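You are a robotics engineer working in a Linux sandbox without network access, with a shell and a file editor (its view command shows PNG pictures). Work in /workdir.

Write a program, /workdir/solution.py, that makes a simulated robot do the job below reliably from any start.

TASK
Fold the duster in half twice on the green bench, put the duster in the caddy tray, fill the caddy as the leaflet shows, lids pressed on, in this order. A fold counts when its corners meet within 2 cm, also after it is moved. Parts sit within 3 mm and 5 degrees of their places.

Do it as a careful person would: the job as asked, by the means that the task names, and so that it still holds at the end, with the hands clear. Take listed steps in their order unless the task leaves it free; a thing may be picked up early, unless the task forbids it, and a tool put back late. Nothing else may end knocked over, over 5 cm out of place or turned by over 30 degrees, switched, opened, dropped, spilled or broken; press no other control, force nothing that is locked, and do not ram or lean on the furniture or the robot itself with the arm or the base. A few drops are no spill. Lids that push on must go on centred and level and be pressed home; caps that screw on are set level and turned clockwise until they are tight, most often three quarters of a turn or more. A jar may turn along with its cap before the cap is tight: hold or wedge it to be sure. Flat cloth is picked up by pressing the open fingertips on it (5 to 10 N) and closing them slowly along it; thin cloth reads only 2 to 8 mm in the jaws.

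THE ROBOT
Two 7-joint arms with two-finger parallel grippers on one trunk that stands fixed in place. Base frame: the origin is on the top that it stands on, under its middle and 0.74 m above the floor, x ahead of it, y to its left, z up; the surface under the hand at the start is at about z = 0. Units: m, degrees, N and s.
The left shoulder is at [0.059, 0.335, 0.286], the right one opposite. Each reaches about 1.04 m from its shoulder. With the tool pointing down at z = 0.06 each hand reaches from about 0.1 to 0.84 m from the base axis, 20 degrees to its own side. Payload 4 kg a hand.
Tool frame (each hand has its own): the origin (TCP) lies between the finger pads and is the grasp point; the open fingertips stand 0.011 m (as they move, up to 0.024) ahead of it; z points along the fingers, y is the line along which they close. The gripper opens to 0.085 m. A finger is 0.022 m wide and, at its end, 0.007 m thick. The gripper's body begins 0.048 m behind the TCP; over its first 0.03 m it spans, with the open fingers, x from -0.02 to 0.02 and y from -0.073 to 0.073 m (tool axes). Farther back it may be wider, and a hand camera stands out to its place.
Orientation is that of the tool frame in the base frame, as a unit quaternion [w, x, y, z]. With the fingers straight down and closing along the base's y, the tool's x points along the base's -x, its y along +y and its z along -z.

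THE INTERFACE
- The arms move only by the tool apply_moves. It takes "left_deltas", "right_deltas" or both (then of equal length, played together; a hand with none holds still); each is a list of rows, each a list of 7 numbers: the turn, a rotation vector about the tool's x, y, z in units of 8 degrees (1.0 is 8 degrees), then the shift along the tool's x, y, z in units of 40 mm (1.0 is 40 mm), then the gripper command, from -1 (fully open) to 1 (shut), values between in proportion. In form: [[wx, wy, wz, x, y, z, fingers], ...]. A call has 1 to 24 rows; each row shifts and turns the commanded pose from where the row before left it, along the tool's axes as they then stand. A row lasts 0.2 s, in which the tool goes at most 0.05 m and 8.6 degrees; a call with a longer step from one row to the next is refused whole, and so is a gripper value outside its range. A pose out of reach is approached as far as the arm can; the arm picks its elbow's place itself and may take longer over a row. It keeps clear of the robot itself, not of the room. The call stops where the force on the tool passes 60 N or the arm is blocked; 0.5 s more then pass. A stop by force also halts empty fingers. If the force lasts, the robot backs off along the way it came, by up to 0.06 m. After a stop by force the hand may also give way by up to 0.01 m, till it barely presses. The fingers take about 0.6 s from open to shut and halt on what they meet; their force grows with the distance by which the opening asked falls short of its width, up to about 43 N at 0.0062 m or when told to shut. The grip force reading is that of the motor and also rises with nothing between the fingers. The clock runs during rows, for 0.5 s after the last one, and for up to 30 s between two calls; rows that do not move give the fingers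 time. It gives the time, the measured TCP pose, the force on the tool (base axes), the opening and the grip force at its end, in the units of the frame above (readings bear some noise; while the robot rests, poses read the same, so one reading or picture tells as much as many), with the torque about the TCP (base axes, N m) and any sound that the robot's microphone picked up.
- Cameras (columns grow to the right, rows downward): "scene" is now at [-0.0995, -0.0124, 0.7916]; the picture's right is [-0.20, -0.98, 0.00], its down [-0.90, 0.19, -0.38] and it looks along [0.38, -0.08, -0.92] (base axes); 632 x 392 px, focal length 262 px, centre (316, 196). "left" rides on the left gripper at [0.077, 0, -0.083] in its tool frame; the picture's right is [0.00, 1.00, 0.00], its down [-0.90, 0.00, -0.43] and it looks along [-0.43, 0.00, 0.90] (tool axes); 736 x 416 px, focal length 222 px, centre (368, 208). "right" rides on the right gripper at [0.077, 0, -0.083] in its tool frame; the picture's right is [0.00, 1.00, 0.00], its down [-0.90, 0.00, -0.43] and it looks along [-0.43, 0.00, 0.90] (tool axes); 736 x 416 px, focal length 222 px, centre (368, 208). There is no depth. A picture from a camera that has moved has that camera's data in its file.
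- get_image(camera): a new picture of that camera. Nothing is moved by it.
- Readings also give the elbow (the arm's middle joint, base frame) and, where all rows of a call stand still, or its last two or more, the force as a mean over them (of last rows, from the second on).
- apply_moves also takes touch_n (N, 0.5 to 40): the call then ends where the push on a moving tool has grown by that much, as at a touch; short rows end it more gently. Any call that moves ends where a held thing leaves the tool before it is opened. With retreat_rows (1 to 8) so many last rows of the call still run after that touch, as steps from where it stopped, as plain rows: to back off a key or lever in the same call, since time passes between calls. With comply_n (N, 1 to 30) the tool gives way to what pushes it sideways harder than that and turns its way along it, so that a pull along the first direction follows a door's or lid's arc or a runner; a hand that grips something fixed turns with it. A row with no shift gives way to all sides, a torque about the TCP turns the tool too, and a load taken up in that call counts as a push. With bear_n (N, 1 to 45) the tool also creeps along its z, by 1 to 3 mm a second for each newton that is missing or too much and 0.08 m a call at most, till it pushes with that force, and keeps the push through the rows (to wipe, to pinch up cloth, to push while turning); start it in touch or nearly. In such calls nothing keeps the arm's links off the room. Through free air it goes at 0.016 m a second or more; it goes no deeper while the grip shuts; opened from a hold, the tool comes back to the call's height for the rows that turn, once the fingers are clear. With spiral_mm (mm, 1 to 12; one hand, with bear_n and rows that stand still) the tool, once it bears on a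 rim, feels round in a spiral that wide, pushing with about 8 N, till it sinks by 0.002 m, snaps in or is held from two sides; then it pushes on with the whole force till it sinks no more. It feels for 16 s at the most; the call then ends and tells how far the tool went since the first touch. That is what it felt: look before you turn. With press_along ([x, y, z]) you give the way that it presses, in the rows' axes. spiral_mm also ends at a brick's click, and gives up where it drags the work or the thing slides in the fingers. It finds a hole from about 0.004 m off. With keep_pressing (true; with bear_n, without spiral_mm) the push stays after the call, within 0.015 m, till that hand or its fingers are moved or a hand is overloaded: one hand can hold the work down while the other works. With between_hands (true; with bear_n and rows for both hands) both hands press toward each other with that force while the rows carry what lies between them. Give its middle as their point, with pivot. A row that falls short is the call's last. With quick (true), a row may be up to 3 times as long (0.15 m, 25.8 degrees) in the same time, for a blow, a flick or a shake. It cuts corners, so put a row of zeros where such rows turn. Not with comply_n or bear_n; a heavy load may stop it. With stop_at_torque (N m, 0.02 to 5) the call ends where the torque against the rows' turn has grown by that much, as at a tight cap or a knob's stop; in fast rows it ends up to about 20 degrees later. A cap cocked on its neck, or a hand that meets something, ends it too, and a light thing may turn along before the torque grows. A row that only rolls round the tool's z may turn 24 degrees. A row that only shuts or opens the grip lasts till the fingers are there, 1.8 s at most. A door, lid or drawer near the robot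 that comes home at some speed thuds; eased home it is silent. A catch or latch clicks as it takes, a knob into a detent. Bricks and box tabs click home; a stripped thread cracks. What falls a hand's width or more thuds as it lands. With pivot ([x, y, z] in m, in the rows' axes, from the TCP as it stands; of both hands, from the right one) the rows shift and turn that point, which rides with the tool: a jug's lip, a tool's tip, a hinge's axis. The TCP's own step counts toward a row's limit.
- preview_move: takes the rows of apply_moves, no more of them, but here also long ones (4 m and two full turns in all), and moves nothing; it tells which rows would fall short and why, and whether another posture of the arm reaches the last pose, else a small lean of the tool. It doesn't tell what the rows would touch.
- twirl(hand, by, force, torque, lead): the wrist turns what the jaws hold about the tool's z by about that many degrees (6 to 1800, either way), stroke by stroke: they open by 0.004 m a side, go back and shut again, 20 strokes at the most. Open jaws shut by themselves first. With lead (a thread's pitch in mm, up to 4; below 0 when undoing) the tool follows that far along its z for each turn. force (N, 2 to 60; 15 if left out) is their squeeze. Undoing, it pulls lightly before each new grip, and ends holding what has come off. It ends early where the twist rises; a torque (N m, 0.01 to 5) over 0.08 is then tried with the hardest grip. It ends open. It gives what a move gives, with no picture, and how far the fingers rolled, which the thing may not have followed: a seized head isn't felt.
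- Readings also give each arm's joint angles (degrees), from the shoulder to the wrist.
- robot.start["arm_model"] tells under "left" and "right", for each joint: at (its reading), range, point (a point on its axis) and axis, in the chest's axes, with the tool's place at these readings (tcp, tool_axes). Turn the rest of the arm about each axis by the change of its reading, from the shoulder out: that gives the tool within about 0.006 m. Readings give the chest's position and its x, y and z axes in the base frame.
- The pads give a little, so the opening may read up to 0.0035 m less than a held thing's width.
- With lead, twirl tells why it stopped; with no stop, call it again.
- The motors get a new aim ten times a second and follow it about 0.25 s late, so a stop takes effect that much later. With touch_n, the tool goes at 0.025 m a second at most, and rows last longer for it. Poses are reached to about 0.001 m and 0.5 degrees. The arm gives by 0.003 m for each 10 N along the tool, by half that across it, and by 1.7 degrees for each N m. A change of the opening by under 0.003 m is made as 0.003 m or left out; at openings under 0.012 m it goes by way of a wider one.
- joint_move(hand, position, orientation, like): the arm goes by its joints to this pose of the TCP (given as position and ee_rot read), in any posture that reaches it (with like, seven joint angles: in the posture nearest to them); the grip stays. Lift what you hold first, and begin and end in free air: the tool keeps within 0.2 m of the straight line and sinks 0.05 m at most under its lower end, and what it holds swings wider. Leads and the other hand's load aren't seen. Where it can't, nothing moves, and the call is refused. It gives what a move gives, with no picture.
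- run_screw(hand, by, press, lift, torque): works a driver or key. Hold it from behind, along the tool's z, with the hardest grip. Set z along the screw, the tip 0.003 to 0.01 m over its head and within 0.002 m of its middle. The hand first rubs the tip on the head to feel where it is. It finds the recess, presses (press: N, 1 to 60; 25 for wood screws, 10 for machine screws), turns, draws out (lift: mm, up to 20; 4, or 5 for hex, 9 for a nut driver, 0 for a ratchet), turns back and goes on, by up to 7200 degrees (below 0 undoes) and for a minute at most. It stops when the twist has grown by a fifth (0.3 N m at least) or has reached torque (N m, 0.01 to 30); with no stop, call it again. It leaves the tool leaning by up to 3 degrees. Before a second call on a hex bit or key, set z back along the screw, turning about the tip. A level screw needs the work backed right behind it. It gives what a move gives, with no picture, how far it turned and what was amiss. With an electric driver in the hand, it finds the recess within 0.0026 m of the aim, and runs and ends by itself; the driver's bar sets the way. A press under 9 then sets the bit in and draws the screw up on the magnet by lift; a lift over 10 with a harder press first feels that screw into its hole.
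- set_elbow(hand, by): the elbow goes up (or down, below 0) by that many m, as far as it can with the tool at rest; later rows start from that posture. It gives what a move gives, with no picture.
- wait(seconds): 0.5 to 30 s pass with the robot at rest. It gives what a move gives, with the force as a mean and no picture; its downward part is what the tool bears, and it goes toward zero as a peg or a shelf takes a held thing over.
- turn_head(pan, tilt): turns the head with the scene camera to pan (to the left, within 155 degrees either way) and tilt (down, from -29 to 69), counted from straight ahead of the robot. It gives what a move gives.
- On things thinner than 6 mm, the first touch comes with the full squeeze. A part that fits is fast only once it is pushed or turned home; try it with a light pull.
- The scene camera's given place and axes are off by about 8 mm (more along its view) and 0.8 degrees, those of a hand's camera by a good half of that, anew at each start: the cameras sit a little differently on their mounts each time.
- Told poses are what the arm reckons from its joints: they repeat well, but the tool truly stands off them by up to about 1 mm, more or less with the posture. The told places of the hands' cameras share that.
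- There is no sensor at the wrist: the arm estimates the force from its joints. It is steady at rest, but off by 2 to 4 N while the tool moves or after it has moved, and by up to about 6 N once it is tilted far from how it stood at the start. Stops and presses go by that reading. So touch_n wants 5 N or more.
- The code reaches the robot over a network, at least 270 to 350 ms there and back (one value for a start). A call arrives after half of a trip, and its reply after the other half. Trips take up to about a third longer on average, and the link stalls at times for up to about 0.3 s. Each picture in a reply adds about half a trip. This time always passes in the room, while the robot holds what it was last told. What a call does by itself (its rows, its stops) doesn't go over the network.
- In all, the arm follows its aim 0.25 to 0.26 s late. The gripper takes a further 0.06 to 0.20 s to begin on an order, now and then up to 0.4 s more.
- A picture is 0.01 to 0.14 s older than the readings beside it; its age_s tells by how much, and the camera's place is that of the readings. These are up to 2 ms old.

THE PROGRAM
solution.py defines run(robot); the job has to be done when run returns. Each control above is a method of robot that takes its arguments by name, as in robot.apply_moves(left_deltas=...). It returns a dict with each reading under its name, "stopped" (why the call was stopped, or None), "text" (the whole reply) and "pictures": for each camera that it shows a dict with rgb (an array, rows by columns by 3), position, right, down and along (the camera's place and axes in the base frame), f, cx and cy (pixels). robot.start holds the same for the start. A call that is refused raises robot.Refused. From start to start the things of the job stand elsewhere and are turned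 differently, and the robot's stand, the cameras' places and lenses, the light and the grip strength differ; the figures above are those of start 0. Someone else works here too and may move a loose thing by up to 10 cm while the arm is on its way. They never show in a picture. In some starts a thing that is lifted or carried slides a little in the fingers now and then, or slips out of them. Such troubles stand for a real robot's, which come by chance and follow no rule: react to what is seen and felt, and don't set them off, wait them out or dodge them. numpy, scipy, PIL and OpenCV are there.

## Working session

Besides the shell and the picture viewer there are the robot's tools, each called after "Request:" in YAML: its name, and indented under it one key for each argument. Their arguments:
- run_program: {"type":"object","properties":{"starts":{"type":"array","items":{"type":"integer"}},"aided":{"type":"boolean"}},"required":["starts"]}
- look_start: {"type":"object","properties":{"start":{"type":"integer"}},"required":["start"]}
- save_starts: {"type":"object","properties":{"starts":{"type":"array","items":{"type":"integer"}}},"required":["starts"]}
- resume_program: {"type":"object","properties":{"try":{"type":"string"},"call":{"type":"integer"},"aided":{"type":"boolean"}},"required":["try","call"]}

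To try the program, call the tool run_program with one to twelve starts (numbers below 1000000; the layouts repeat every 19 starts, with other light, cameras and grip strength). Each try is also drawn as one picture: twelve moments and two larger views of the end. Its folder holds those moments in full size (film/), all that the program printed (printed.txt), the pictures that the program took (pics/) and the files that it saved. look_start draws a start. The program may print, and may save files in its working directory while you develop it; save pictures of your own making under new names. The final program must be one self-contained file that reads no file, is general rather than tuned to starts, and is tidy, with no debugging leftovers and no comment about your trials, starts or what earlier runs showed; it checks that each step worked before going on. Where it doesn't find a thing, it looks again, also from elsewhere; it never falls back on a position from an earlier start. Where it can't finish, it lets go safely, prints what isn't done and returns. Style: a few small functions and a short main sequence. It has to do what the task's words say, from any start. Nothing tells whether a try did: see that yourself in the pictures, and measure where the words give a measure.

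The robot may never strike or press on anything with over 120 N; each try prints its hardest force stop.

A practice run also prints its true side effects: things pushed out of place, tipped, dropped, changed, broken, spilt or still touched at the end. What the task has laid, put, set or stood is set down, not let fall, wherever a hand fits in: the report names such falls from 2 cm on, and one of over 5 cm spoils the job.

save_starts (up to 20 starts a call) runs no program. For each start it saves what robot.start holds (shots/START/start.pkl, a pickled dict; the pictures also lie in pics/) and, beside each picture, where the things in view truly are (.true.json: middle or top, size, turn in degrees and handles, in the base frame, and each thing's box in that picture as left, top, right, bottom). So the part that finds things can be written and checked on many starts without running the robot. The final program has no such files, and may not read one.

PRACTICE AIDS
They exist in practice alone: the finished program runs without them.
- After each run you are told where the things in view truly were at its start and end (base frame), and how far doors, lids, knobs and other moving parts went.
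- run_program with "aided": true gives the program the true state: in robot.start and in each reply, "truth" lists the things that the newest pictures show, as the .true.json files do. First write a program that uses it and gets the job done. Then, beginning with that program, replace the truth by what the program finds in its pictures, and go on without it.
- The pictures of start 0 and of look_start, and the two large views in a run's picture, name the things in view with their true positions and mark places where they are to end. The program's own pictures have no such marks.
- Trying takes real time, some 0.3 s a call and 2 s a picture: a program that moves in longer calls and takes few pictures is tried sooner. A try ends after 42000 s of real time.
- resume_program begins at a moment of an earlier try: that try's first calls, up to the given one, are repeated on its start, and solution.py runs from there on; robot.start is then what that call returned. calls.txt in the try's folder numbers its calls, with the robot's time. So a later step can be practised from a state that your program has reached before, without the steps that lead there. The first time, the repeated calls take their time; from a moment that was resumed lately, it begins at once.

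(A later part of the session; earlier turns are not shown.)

View /workdir/v/a.png

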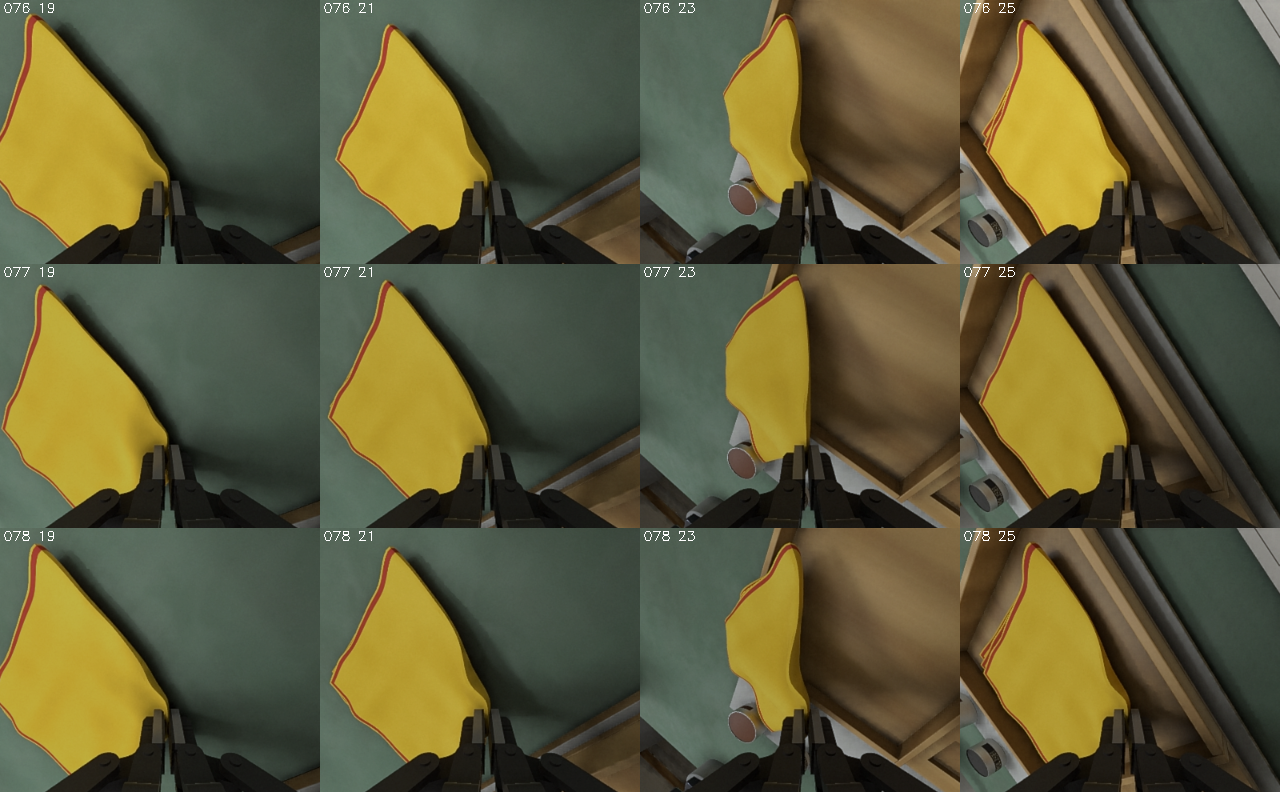

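```bash
cd /workdir && ls src dev && wc -l src/*.py && cat src/85_cloth.py
```

```text
dev:
base0.py
build.sh
cached.py
cl.sh
cloth_notes.py
crops.py
devlib.py
dry.sh
dumps
dups.py
ed.py
exp1.py
exp10.py
exp11.py
exp12.py
exp13.py
exp14.py
exp15.py
exp16.py
exp17.py
exp18.py
exp19.py
exp2.py
exp20.py
exp21.py
exp22.py
exp23.py
exp24.py
exp25.py
exp26.py
exp27.py
exp3.py
exp4.py
exp5.py
exp6.py
exp7.py
exp8.py
exp9.py
exp_base.py
exp_res.py
f2.sh
fallback_043.py
frames
g.py
kin0.py
lg.sh
m.py
mk_first.py
mk_views.py
mont.py
notes.py
off.py
old_60_v1.py
old_80_v10.py
old_80_v11.py
old_80_v2.py
old_80_v4.py
old_80_v5.py
old_80_v8.py
old_80_v9.py
old_85_flip.py
old_85_sled.py
old_85_v10.py
old_85_v11.py
old_85_v12.py
old_85_v2.py
old_85_v3.py
old_85_v4.py
old_85_v5.py
old_85_v6.py
old_85_v7.py
old_85_v8.py
old_85_v9.py
queue.txt
rec.py
rec21.py
replay.py
seq.py
t_193.py
t_any.py
t_at.py
t_cache.py
t_cal.py
t_close.py
t_col.py
t_cor.py
t_cz.py
t_drag.py
t_dry.py
t_ear.py
t_exp10.py
t_exp2.py
t_exp3.py
t_exp5.py
t_f1.py
t_f2.py
t_f3.py
t_f4.py
t_f5.py
t_f6.py
t_f7.py
t_f8.py
t_f9.py
t_film.py
t_first.py
t_flap.py
t_flat.py
t_frames.py
t_fur.py
t_gap.py
t_gap2.py
t_gate.py
t_grip.py
t_hard.py
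t_held.py
t_hem2.py
t_hemc.py
t_home.py
t_home2.py
t_lay.py
t_lay2.py
t_layout.py
t_lean.py
t_light.py
t_next.py
t_pairs.py
t_par.py
t_parts.py
t_pinch.py
t_plan.py
t_plan2.py
t_pleat.py
t_press.py
t_r.py
t_rand.py
t_rel.py
t_replan.py
t_rims.py
t_runs.py
t_shape.py
t_shear.py
t_shear2.py
t_slide.py
t_st2.py
t_startup.py
t_steps.py
t_stow.py
t_tips.py
t_top.py
t_track.py
t_tuck.py
t_tuck2.py
t_up.py
t_v.py
t_v2.py
t_v3.py
t_v4.py
t_v5.py
t_v6.py
t_v7.py
t_views.py
t_why2.py
t_why3.py
t_zoom.py
tidy.py
truth_tab.py
views.py
why.py

src:
10_geom.py
20_arm.py
30_rig.py
40_see.py
45_shape.py
50_caddy.py
55_parts.py
60_plan.py
70_fill.py
80_cloth_see.py
85_cloth.py
90_main.py
   120 src/10_geom.py
   117 src/20_arm.py
   252 src/30_rig.py
   117 src/40_see.py
   141 src/45_shape.py
    83 src/50_caddy.py
   157 src/55_parts.py
   157 src/60_plan.py
   176 src/70_fill.py
   250 src/80_cloth_see.py
   489 src/85_cloth.py
    66 src/90_main.py
  2125 total


# ---------------------------------------------------------------- handling the duster

TRAY = np.array([0, 0.079, 0.018])    # the middle of the tray's floor on the caddy


def beside(rig, x, y):
    """A place on the bench: x ahead of the robot, y to the left of the caddy's middle."""
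    return np.array([x, rig.room.board[1, 3] + y, 0])


def on_bench(rig, view):
    return ground(rig, view.middle[None])[0] == 0


def over_tray(rig, points):
    return (np.abs(apply(inv(rig.room.caddy), points) - TRAY)[..., :2] < 0.108).all()


def stand_back(rig, y):
    rig.travel("right", pose(apply(rig.room.board, (-0.04, y, 0.2)), downward(-120)))


def stand_aside(rig):
    rig.travel("left", pose(beside(rig, 0.42, 0.5) + 0.25 * Z, downward(250, 25)))


def overview(rig, middle):
    """Look at the whole duster from two places above it."""
    stand_back(rig, min(0.05, middle[1] - rig.room.board[1, 3] - 0.33))
    rig.jaws({"left": FULL_OPEN})
    for _ in range(3):
        spots = [level(middle, 0.25) + (-0.025, y, 0) for y in (-0.06, 0.06)]
        pictures = []
        for spot in sorted(spots, key=lambda spot: norm(spot - rig.tool("left")[:3, 3])):
            rig.travel("left", pose(spot.clip((0.3, -1, 0), (0.48, 1, 1)), downward(200, -15)))
            pictures.append(look(rig, "left"))
        view = TopView(pictures, middle)
        if over_tray(rig, view.middle):
            view = TopView(pictures, middle, height=0.022)
        if view.whole:
            return view
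        middle = view.middle
    raise Trouble("the duster is partly hidden")


def holding(rig, holds, square=False):
    """Poses for a series of holds. The hands keep their slants, so they do not twist the cloth that they grip."""
    stances, shortfall = rig.stances(holds, square)
    if shortfall > 0.015:
        raise NoRoom("the hands have no room there")
    return stances


def upright(rig, tips, yaws, square=False):
    """The poses that put the fingertips of the left hand, or of both, on these points from above."""
    return holding(rig, [{hand: (tip, yaw, 0, 0) for hand, tip, yaw in zip(HANDS, tips, yaws)}], square)[0]


def facing(line):
    """The yaw at which the left hand's fingers close across a line."""
    return (bearing(line) - 35) % 180 + 125


def abreast(middle, height, line, close, tilt=0):
    """A hold for both hands at the ends of a line from the right one to the left one. Close together, both cameras stand outside.

    A tilt moves the wrists to the right of that line."""
    left, right = level(middle, height) + np.outer([0.5, -0.5], line)
    if close:
        return {"left": (left, bearing(line) + 180, 6, -tilt), "right": (right, bearing(line), 6, tilt)}
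    return {"left": (left, bearing(line) + 180, 3, -tilt), "right": (right, bearing(line) + 180, -3, -tilt)}


def tips_of(rig, hands=HANDS):
    return np.array([apply(rig.tool(h), Z * fingertip(0)) for h in hands])


def carry(rig, stances, speed=0.1):
    """Move through these poses, and make sure that the cloth is still held."""
    rig.glide({h: [s[h] for s in stances] for h in stances[0]}, speed)
    if min(rig.width(h) for h in stances[0]) < 0.0008:
        raise Trouble("the duster is not in the fingers")


def come_down(rig, view, grips, onward, opening):
    """Bring the fingertips down on the cloth, unless it has moved since it was seen."""
    low = {h: shifted(f, Z * (0.005 + 0.011 * abs(f[2, 0]))) for h, f in grips.items()}
    rig.jaws(dict.fromkeys(grips, min(opening, 0.025)))
    apart = {h: 0.03 * unit(level(f[:3, 3] - np.mean(list(grips.values()), axis=0)[:3, 3])) for h, f in grips.items()}
    rig.line_up({h: [shifted(low[h], 0.05 * Z + apart[h]), low[h], *(s[h] for s in onward)] for h in grips})
    hand = min(grips)
    close = TopView([look(rig, hand)], apply(grips[hand], Z * fingertip(0)), 0.04)
    agreement = np.mean((view.at(view.mask, close.points(np.argwhere(close.seen))) > 0.5) == close.mask[close.seen])
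    log('  agree', round(agreement, 2))
    if agreement < 0.75:
        raise Trouble("the duster has moved")
    rig.jaws(dict.fromkeys(grips, opening))
    rig.glide({h: [low[h] @ pose(Z * (fingertip(0) - fingertip(opening)))] for h in grips}, 0.08)


def rub(rig, hands, opening, force, goals=None):
    """Press the fingertips on the cloth and close or open them slowly along it; the hands may meanwhile move to given poses."""
    start, count = rig.command(hands[0]), round(abs(rig.opening[hands[0]] - opening) / 0.0045)
    rig.opening.update(dict.fromkeys(hands, opening))
    rows = {h: np.c_[np.zeros((count + 4, 6)), np.pad(np.linspace(start, rig.command(h), count), (3, 1), "edge")] for h in hands}
    for hand in goals or ():
        move = inv(rig.tool(hand)) @ goals[hand]
        rows[hand][4:-1, :6] = np.r_[Rotation.from_matrix(move[:3, :3]).as_rotvec(degrees=True) / 8, move[:3, 3] / 0.04] / (count - 1)
    with suppress(Slipped):    # layers that shift between the fingers
        rig.play(rows, bear_n=force)


def shut_on(rig, hands, force, goals=None):
    rub(rig, hands, 0, force, goals)
    rig.play(dict.fromkeys(hands, [[0] * 6 + [1]]))
    log('  shut', rig.robot.n, [(rig.width(h), round(angle_between(rig.tool(h)[:3, 2], -Z))) for h in hands])
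    if min(rig.width(h) for h in hands) < 0.0008:
        raise Trouble("the fingers closed on nothing")


def on_top(rig, hands, force):
    """The reading at which hands that now touch nothing will press with this force."""
    return force + max(0, *(-rig.force(h) @ rig.tool(h)[:3, 2] for h in hands))


def pinch(rig, view, grips, onward):
    """Bring the open fingertips down to the cloth and take hold of it."""
    come_down(rig, view, grips, onward, 0.045)
    shut_on(rig, list(grips), 8)
    cnote(rig, 'pinched', grips)


def release(rig, stances, opening=0.016):
    """Open the fingers a little and move them off the cloth through these poses."""
    rig.jaws(dict.fromkeys(stances[0], opening), 3)
    try:
        rig.glide({h: [s[h] for s in stances] for h in stances[0]}, 0.05)
    except Slipped:    # cloth that still leant on a finger
        rig.glide({h: [s[h] for s in stances[-2:]] for h in stances[0]}, 0.05)


def stepped(stance, *steps):
    return [{hand: shifted(frame, step) for hand, frame in stance.items()} for step in steps]


def drag_along(rig, view, spot, goal):
    """Press the shut fingertips on the cloth and draw it along the bench."""
    if ground(rig, spot[None])[0] > 0:
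        raise NoRoom("that part of the duster is not on the bench")
    start, end = (upright(rig, [level(p, 0.001)], [facing(spot - view.middle)]) for p in (spot, goal))
    come_down(rig, view, start, [end], 0)
    rig.play({"left": [[0] * 6 + [1]] * 6}, bear_n=8)
    rig.glide({"left": [end["left"]]}, 0.09, bear_n=8)
    cnote(rig, 'slid', ['left'])
    rig.glide({"left": [shifted(rig.tool("left"), 0.07 * Z)]}, 0.08)


def corner_on_top(rig, view):
    """Look closely at the far side of a heap for a corner that stands free on it."""
    pictures = []
    for y in (0.04, -0.01, -0.06):
        rig.travel("left", pose(level(view.middle, 0.1) + (0.02, y, 0), downward(190)))
        pictures.append(look(rig, "left"))
    return next((c for c in raised_corners(pictures) if c.point[0] > view.middle[0] and view.at(grown(view.mask, 6), c.point) > 0.5), None)


def peel(rig, corner):
    """Take a corner off the top of the heap, without what lies under it, and draw it out."""
    tip, inward = corner.point, unit(corner.sides.sum(axis=0))
    goal = beside(rig, rig.room.board[0, 3] + 0.245, 0.58)
    way, yaw = unit(level(goal - tip)), bearing(inward) % 360
    path = [(tip + 0.008 * inward + 0.05 * Z, yaw), (tip + 0.008 * inward - 0.012 * Z, yaw), (tip + 0.04 * Z, yaw),
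            (level(tip + 0.04 * way, 0.09), (yaw + 215) / 2), (level(tip + 0.1 * way, 0.09), 215),
            (level(goal - 0.04 * way, 0.025), 215), (level(goal, 0.01), 215)]
    above, grip, *moves = holding(rig, [{"left": (*hold, 0, 0)} for hold in path])
    off = stepped(moves[-1], 0.012 * way, 0.02 * (way + Z), 0.02 * way + 0.06 * Z)
    rig.jaws({"left": 0.04})
    rig.line_up({"left": [stance["left"] for stance in (above, grip, *moves, *off)]})
    rig.glide({"left": [grip["left"]]}, 0.04)
    rig.jaws({"left": 0}, 6)
    log('ACT P' + mm([rig.width('left') * 10]))
    cnote(rig, f'shut {mm(tip)} {yaw:.0f}', ['left'])
    carry(rig, moves, 0.08)
    release(rig, off)
    return goal - 0.16 * way


def draw_out(rig, view):
    """Draw the duster along by a corner, which pulls out what lies loose or trails under it. A heap is drawn away from the robot."""
    with suppress(NoRoom):
        if view.heaped and view.middle[0] < 0.46 and (corner := corner_on_top(rig, view)):
            return peel(rig, corner)
    goals = [beside(rig, *place) for place in ((0.65, 0.35), (0.65, 0.56), (0.28, 0.56), (0.26, 0.35), (0.28, 0.23), (0.42, 0.23))]
    choices = [(corner, goal, 1.6 if corner.hemmed else 0.6 + 0.4 * view.hemmed_at(corner.point)) for corner in view.corners for goal in goals]
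    choices += [(view.corner_towards(unit(level(goal - view.middle))), goal, 0.3) for goal in goals]
    choices += [(corner, (corner.point + 0.12 * unit(corner.point - view.middle)).clip(beside(rig, 0.25, 0.215), beside(rig, 0.66, 0.58)), 1.6)
                for corner in view.corners if corner.hemmed and view.open]

    def promise(corner, goal, worth):
        way = level(goal - corner.point)
        outward = np.interp(angle_between(way, corner.point - view.middle), [50 + 30 * view.heaped, 90], [1, 0])
        loose = 5 + 1000 * view.slack(corner) if view.open else 50 + 300 * view.heaped * unit(way)[0]
        return worth * outward * (loose + np.maximum(-view.folds() @ unit(way), 0).sum()) * min(norm(way), 0.24)

    for corner, goal, _ in sorted(choices, key=lambda choice: -promise(*choice))[:12]:
        with suppress(NoRoom):
            log('  drag', mm(corner.point[:2] - beside(rig, 0, 0)[:2]), mm(goal[:2] - beside(rig, 0, 0)[:2]))
            drag_along(rig, view, corner.point + 0.014 * unit(corner.sides.sum(axis=0)), goal)
            return level(goal) + 0.13 * unit(level(view.middle - goal))
    raise NoRoom("the duster is out of reach")


def hang(rig, view):
    """Lift the duster where the fingers have most room, till it falls open, and trail it onto the bench."""
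    spots = view.points(np.argwhere(grown(view.mask, -12))[::50])
    spot = spots[np.argmax(rig.gaps(spots[:, None] * [1, 1, 0] + 0.05 * Z, 0).clip(max=0.045) - 0.02 * norm(beside(rig, 0.3, 0.4) - spots))]
    spot = level(spot, ground(rig, spot[None])[0] + 0.04)
    trail = [(beside(rig, x, 0.41) + z * Z, 270, 0, 0) for x, z in ((0.26, 0.39), (0.27, 0.335), (0.56, 0.04), (0.6, 0.012))]
    above, *moves = (holding(rig, [{"left": hold}])[0] for hold in [(spot, 200, 0, 0), (level(spot, 0.15), 200, 0, 0), *trail])
    rig.jaws({"left": 0.035})
    rig.travel("left", above["left"], *(move["left"] for move in moves))
    rig.glide({"left": [shifted(above["left"], -0.055 * Z)]}, 0.015, touch_n=6)
    shut_on(rig, ["left"], 7)
    log('ACT H' + mm([rig.width('left') * 10]))
    carry(rig, moves[:2], 0.15)
    carry(rig, moves[2:], 0.12)
    release(rig, stepped(moves[-1], 0.06 * Z), 0.025)
    return beside(rig, 0.46, 0.4)


def edge_pairs(view, fussy):
    """Pairs of corners or of other points on one edge, for the left and the right hand. The best come first."""
    ends, pairs = [c for c in view.corners if c.hemmed], []
    if not (fussy and view.heaped):
        ends += view.hem_ends()
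    for left, right in itertools.permutations(ends, 2):
        line, whole = left.point - right.point, left.hemmed and right.hemmed
        (a, a_in), (b, b_in) = left.sides_by(-line), right.sides_by(line)
        if (0.115 + 0.015 * fussy < norm(line) < 0.31 and -10 < bearing(line) < 150 and max(angle_between([a, -b], -line)) < 40
                and a_in @ b_in > 0 and (whole or view.one_hem(left.point, right.point))):
            if (plain := view.plain(left, a, a_in) and view.plain(right, b, b_in)) or not fussy:
                pairs.append((abs(bearing(line) - 90) / 100 - 0.2 * a_in[0] - 2 * plain - whole - 6 * norm(line), left, right))
    return [pair[1:] for pair in sorted(pairs, key=lambda pair: pair[0])[:10]]


def stretch(rig, held, widest):
    """Part the hands until the cloth between them is taut; gives a span that is just short of that."""
    if not rig.glide({h: [frame] for h, frame in held(widest).items()}, 0.02, touch_n=7):
        return widest
    span = norm(np.subtract(*tips_of(rig))) - 0.008
    carry(rig, [held(span)])
    return span


def smooth_out(rig, hands, step):
    """Open the pinches on the bench, so that the fingertips wipe them flat."""
    rub(rig, hands, 0.045, on_top(rig, hands, 4), {h: shifted(rig.tool(h), step) for h in hands})
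    with suppress(Slipped):
        rig.glide({h: [shifted(rig.tool(h), 0.02 * Z)] for h in hands}, 0.05)
    rig.glide({h: [raised(rig.tool(h), 0.085)] for h in hands}, 0.08)


def turn_out(rig, view, fold, way, depth):
    """Lift the duster beside a tucked corner and sweep it inward, so that the bench turns the corner out; then draw it back."""
    inset, across = np.clip(2 * depth - 0.055, 0.024, 0.056), np.cross(Z, way)
    spots = level(fold) - inset * way + np.outer(sorted(np.arange(-0.04, 0.041, 0.002), key=abs), across)
    spot = spots[np.argmax(view.at(view.mask, spots[:, None] + np.outer([-0.03, 0.03], across)).min(axis=1))]
    height, sweep = inset + 0.016, 1.5 * inset + 0.011
    path = (0, 0), (0, height), (-0.4 * sweep, 0.55 * height), (-sweep, 0.008), (0.025, 0.008), (0.02, 0.005)
    if ground(rig, spot[None])[0] > 0:
        raise NoRoom("that part of the duster is not on the bench")
    grip, *moves = holding(rig, [{"left": (spot + out * way + z * Z, facing(way), 0, 0)} for out, z in path], square=True)
    pinch(rig, view, grip, moves)
    log(f'ACT T{depth * 1000:.0f}' + mm([rig.width('left') * 10]))
    carry(rig, moves[:1], 0.05)
    carry(rig, moves[1:3], 0.05)
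    carry(rig, moves[3:], 0.05)
    smooth_out(rig, ["left"], 0 * way)
    return view.middle + 0.02 * way


def spread(rig, view, left, right):
    """Hang the duster up by two points near one edge, and lay it out flat.

    If it is tucked under, it is laid on its other face, where the tucks fall open.
    Otherwise the hands go back a little at the end, so that the edge falls forward."""
    line, over = left.point - right.point, view.tucked_under
    sides = np.array([left.sides_by(-line), right.sides_by(line)])
    tips = np.array([level(left.point), level(right.point)]) + 0.02 * sides[:, 0] + 0.045 * sides[:, 1]
    whole, close, first = left.hemmed and right.hemmed, norm(tips[0] - tips[1]) < 0.125, norm(tips[0] - tips[1])
    first, widest = np.clip(first, 0.15 * whole, 0.244), 0.244
    yaws = np.array([bearing(line) + (bearing(side) - bearing(line) + 90) % 180 + 90 for side in sides[:, 0]]) - [0, 180 * close]
    way = heading(5 + 180 * over) * np.sign(np.cross(line, sides[:, 1].sum(axis=0))[2])
    start = np.minimum(beside(rig, 0.44, 0.455), (1, 0.305, 0)) - 0.195 * way
    landing = [(0.275, 0.03), (0.28, 0.012)] if over else [(0.275, 0.042), (0.272, 0.03), (0.247, 0.006)]

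    def held(span, *path):
        return holding(rig, [abreast(start + gone * way, height, span * heading(95), close) for gone, height in path], square=len(path) > 1)

    def top(span):
        return held(span, (0, 0.282))[0]

    def down(span):
        return [*(held(span, point)[0] for point in ((0.005, 0.242), (0.04, 0.217), (0.08, 0.187))), *held(span, (0.235, 0.055), *landing)]

    midway = holding(rig, [abreast((tips.mean(axis=0) + start) / 2, 0.19, first * unit(unit(line) + Y), close)])[0]
    up = [upright(rig, tips + 0.04 * Z, yaws), midway, top(first)]
    onward = [*up, top(widest), *down(widest), *stepped(down(widest)[-1], 0.025 * way)]
    pinch(rig, view, upright(rig, tips, yaws, square=True), onward)
    log('ACT', ('S' if whole else f's{first * 100:.0f}') + 'F' * over + f"{'+' if way[0] > 0 else '-'}" + mm([rig.width(h) * 10 for h in HANDS]))
    carry(rig, up, 0.12)
    moves = down(stretch(rig, top, widest) if first < widest - 0.01 else widest)
    cnote(rig, f'up {first:.3f} {way[0]:.0f}', HANDS)
    carry(rig, moves)
    if over:
        release(rig, stepped(moves[-1], 0.02 * way, 0.03 * way + 0.02 * Z, 0.03 * way + 0.07 * Z))
    else:
        smooth_out(rig, HANDS, 0.022 * way)
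    return start + 0.18 * way


def halving(rig, tips, end, angle):
    """Poses that grip the cloth at both ends of a line across its middle, lift it, lay it down on its side, and leave it.

    It lands at a slant and is dragged to its end, so that its layers stay taut."""
    middle, line, back = tips.mean(axis=0), tips[0] - tips[1], heading(angle + 90)
    start, close, turned = end + 0.19 * back, norm(line) < 0.135, norm(line) * heading(angle)
    trail = (0.19, 0.165, 17), (0.18, 0.142, 17), (0.125, 0.12, 17), (0.095, 0.096, 25), (0.04, 0.04, 35), (0, 0.013, 35)
    path = [(middle, 0, line, 0), (middle, 0.05, line, 0), ((middle + start) / 2, 0.17, line, 8),
            (start, 0.17, norm(line) * unit(line + turned), 17), *((end + left * back, height, turned, tilt) for left, height, tilt in trail)]
    grips, *moves = holding(rig, [abreast(*place, close, tilt) for *place, tilt in path], square=True)
    log('  leans', [round(np.degrees(np.arcsin(f[:3, 2] @ unit(line)))) for f in grips.values()])
    return grips, moves[:4], moves[4:], stepped(moves[-1], -0.022 * back, 0.02 * Z - 0.022 * back, 0.06 * Z)


def lay(rig, up, down, off):
    carry(rig, up)
    cnote(rig, 'hung', HANDS)
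    carry(rig, down, 0.08)
    cnote(rig, 'laid', HANDS)
    release(rig, off)


def fold_once(rig, view):
    """Fold the duster in half: pick it up by both ends of its middle line, and lay it down on its side."""
    ends, end = view.middle_line, np.minimum(beside(rig, 0.425, 0.4), (1, 0.243, 0))
    grips, up, down, off = halving(rig, ends + np.outer([-0.02, 0.02], unit(ends[0] - ends[1])), end, 45)
    pinch(rig, view, grips, up + down + off)
    lay(rig, up, down, off)
    return end + 0.06 * heading(120)


def take_both_layers(rig, grips):
    """Pinch the doubled duster at its crease, and lift that to raise both layers into a ridge for the other hand."""
    def move(hand, height):
        rig.glide({hand: [shifted(grips[hand], height * Z)]}, 0.05)

    for hand, opening, least, forces in (("right", 0.045, 0.0022, (7, 10, 10)), ("left", 0.04, 0.0031, (5, 8, 10))):
        for force in forces:
            rig.jaws({hand: opening})
            if hand == "left":
                for step in (("right", 0.03), ("right", 0.003), ("left", 0.005)):
                    move(*step)
            shut_on(rig, [hand], force := on_top(rig, [hand], force))
            move(hand, 0.015)
            log('  lifted', rig.width(hand))
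            if rig.width(hand) >= least:
                break
            log('ACT regrip' + hand[0])
            move(hand, 0.003)
            rub(rig, [hand], opening, force)
            move(hand, 0.04 if hand == "left" else 0.006)
        else:
            raise Trouble("the fingers hold only one layer of the duster")
    cnote(rig, 'pinched', HANDS)


def fold_again(rig, view):
    """Fold the doubled duster across."""
    ends = (view.quad + np.roll(view.quad, -1, axis=0))[np.argsort(view.size)[2:]] / 2
    ends, end = ends[np.argsort(ends @ view.folds().sum(axis=0))], beside(rig, (rig.room.board[0, 3] + 0.39) / 2, 0.31)
    grips, up, down, off = halving(rig, ends + np.outer([-0.025, 0.012], unit(ends[0] - ends[1])), end, 88)
    come_down(rig, view, grips, up + down + off, 0.045)
    rig.glide({"left": [shifted(rig.tool("left"), 0.04 * Z)]}, 0.08)
    take_both_layers(rig, grips)
    lay(rig, up, down, off)
    return end + 0.06 * heading(170)


def stow(rig, view):
    """Draw the folded duster into the tray by the corner at which all its layers are joined."""
    corner = view.quad[np.argmax(view.quad @ view.folds().sum(axis=0))]
    way = unit(level(corner - view.middle))

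    def held(point, height, angle, tilt):
        return {"right": (level(point, height), angle + 270, 0, -tilt)}

    path = (-0.1, 0.175, 0.09, -70, 20), (-0.08, 0.072, 0.09, -62, 25), (0.002, 0.031, 0.06, -34, 28), (0.05, 0.022, 0.031, -38, 25)
    grip, shut, *moves = holding(rig, [held(corner - 0.009 * way, 0, bearing(way), 5), held(corner - 0.027 * way, 0.005, bearing(way), 15),
                                       held(corner, 0.03, bearing(way), 15),
                                       *(held(apply(rig.room.caddy, (x, y, 0)), *rest) for x, y, *rest in path)], square=True)
    off = stepped(moves[-1], 0.008 * heading(-45), 0.012 * heading(-45) + 0.02 * Z, 0.06 * Z)
    stand_aside(rig)
    come_down(rig, view, grip, moves + off, 0.042)
    shut_on(rig, ["right"], 5, shut)
    carry(rig, moves[:3], 0.08)
    carry(rig, moves[3:], 0.07)
    cnote(rig, 'laid', ["right"], 'right')
    release(rig, off)
    return apply(rig.room.caddy, TRAY)


def put_down(rig):
    """Lower whatever the fingers still hold, and let go of it."""
    with suppress(Trouble):
        if hands := [h for h in HANDS if rig.opening[h] == 0 and rig.width(h) > 0.0008]:
            if (drop := tips_of(rig, hands)[:, 2].min() - 0.012) > 0.003:
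                rig.glide({h: [shifted(rig.tool(h), -drop * Z)] for h in hands}, 0.025, touch_n=6)
    for hand in HANDS:
        let_go(rig, hand)


def lift_open(rig, view, afresh):
    """Open the duster by lifting it: by one edge if there is one to be had, and else, to start afresh, by any spot."""
    if on_bench(rig, view) and not afresh:
        for pair in edge_pairs(view, fussy=True) + edge_pairs(view, fussy=False):
            with suppress(NoRoom):
                return spread(rig, view, *pair)
    with suppress(NoRoom):
        return hang(rig, view)
    return draw_out(rig, view)


def flatten_and_fold(rig, view, attempt):
    """Drag the duster about and turn out its corners for as long as that helps, and fold it once it lies flat. Else lift it."""
    widest, idle, turns = view.area, 0, 0
    while on_bench(rig, view):
        if view.middle_line is not None and view.flaws <= (idle > 2) * (1 + (attempt > 8)):
            with suppress(NoRoom):
                return fold_once(rig, view)
        if idle > (2 if view.open and view.hem_depth < 0.02 else 0):
            break
        for tuck in view.tucks() if idle and turns < 6 else ():
            with suppress(NoRoom):
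                view = overview(rig, turn_out(rig, view, *tuck))
                vnote(rig, view)
                widest, idle, turns = 0, 0, turns + 1
                break
        with suppress(NoRoom):
            view = overview(rig, draw_out(rig, view))
            vnote(rig, view)
        widest, idle = max(widest, view.area), 0 if view.area > widest + 0.03 else idle + 1
    return lift_open(rig, view, afresh=attempt % 4 == 3 and not view.open)


def advance(rig, view, attempt):
    """Take the next step with the duster, going by how it lies. Gives where it should be afterwards."""
    if view.layers and on_bench(rig, view):
        with suppress(NoRoom):
            return stow(rig, view) if view.layers == 4 else fold_again(rig, view)
    return flatten_and_fold(rig, view, attempt)


def spot_duster(rig):
    """Roughly where the duster is, by the head's camera."""
    for pan in (None, 25, -25, 60, -60):
        if pan:
            rig.state = rig.robot.turn_head(pan=pan, tilt=66)
        with suppress(Trouble):
            return TopView([look(rig, "scene")], beside(rig, 0.42, 0.1), 0.65).middle
    raise Trouble("the duster is not in view")


def do_duster(rig, middle):
    """Spread the duster, fold it twice and put it in the tray; what is seen to have gone wrong is done again."""
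    for attempt in range(24):
        try:
            middle, view = None, overview(rig, spot_duster(rig) if middle is None else middle)
            vnote(rig, view)
            if view.layers == 4 and over_tray(rig, view.quad):
                return
            middle = advance(rig, view, attempt)
        except Trouble as trouble:
            log('TROUBLE', trouble)
            print(f"duster: {trouble}; trying again")
            put_down(rig)
    raise Trouble("the duster is not folded and in the tray")
```

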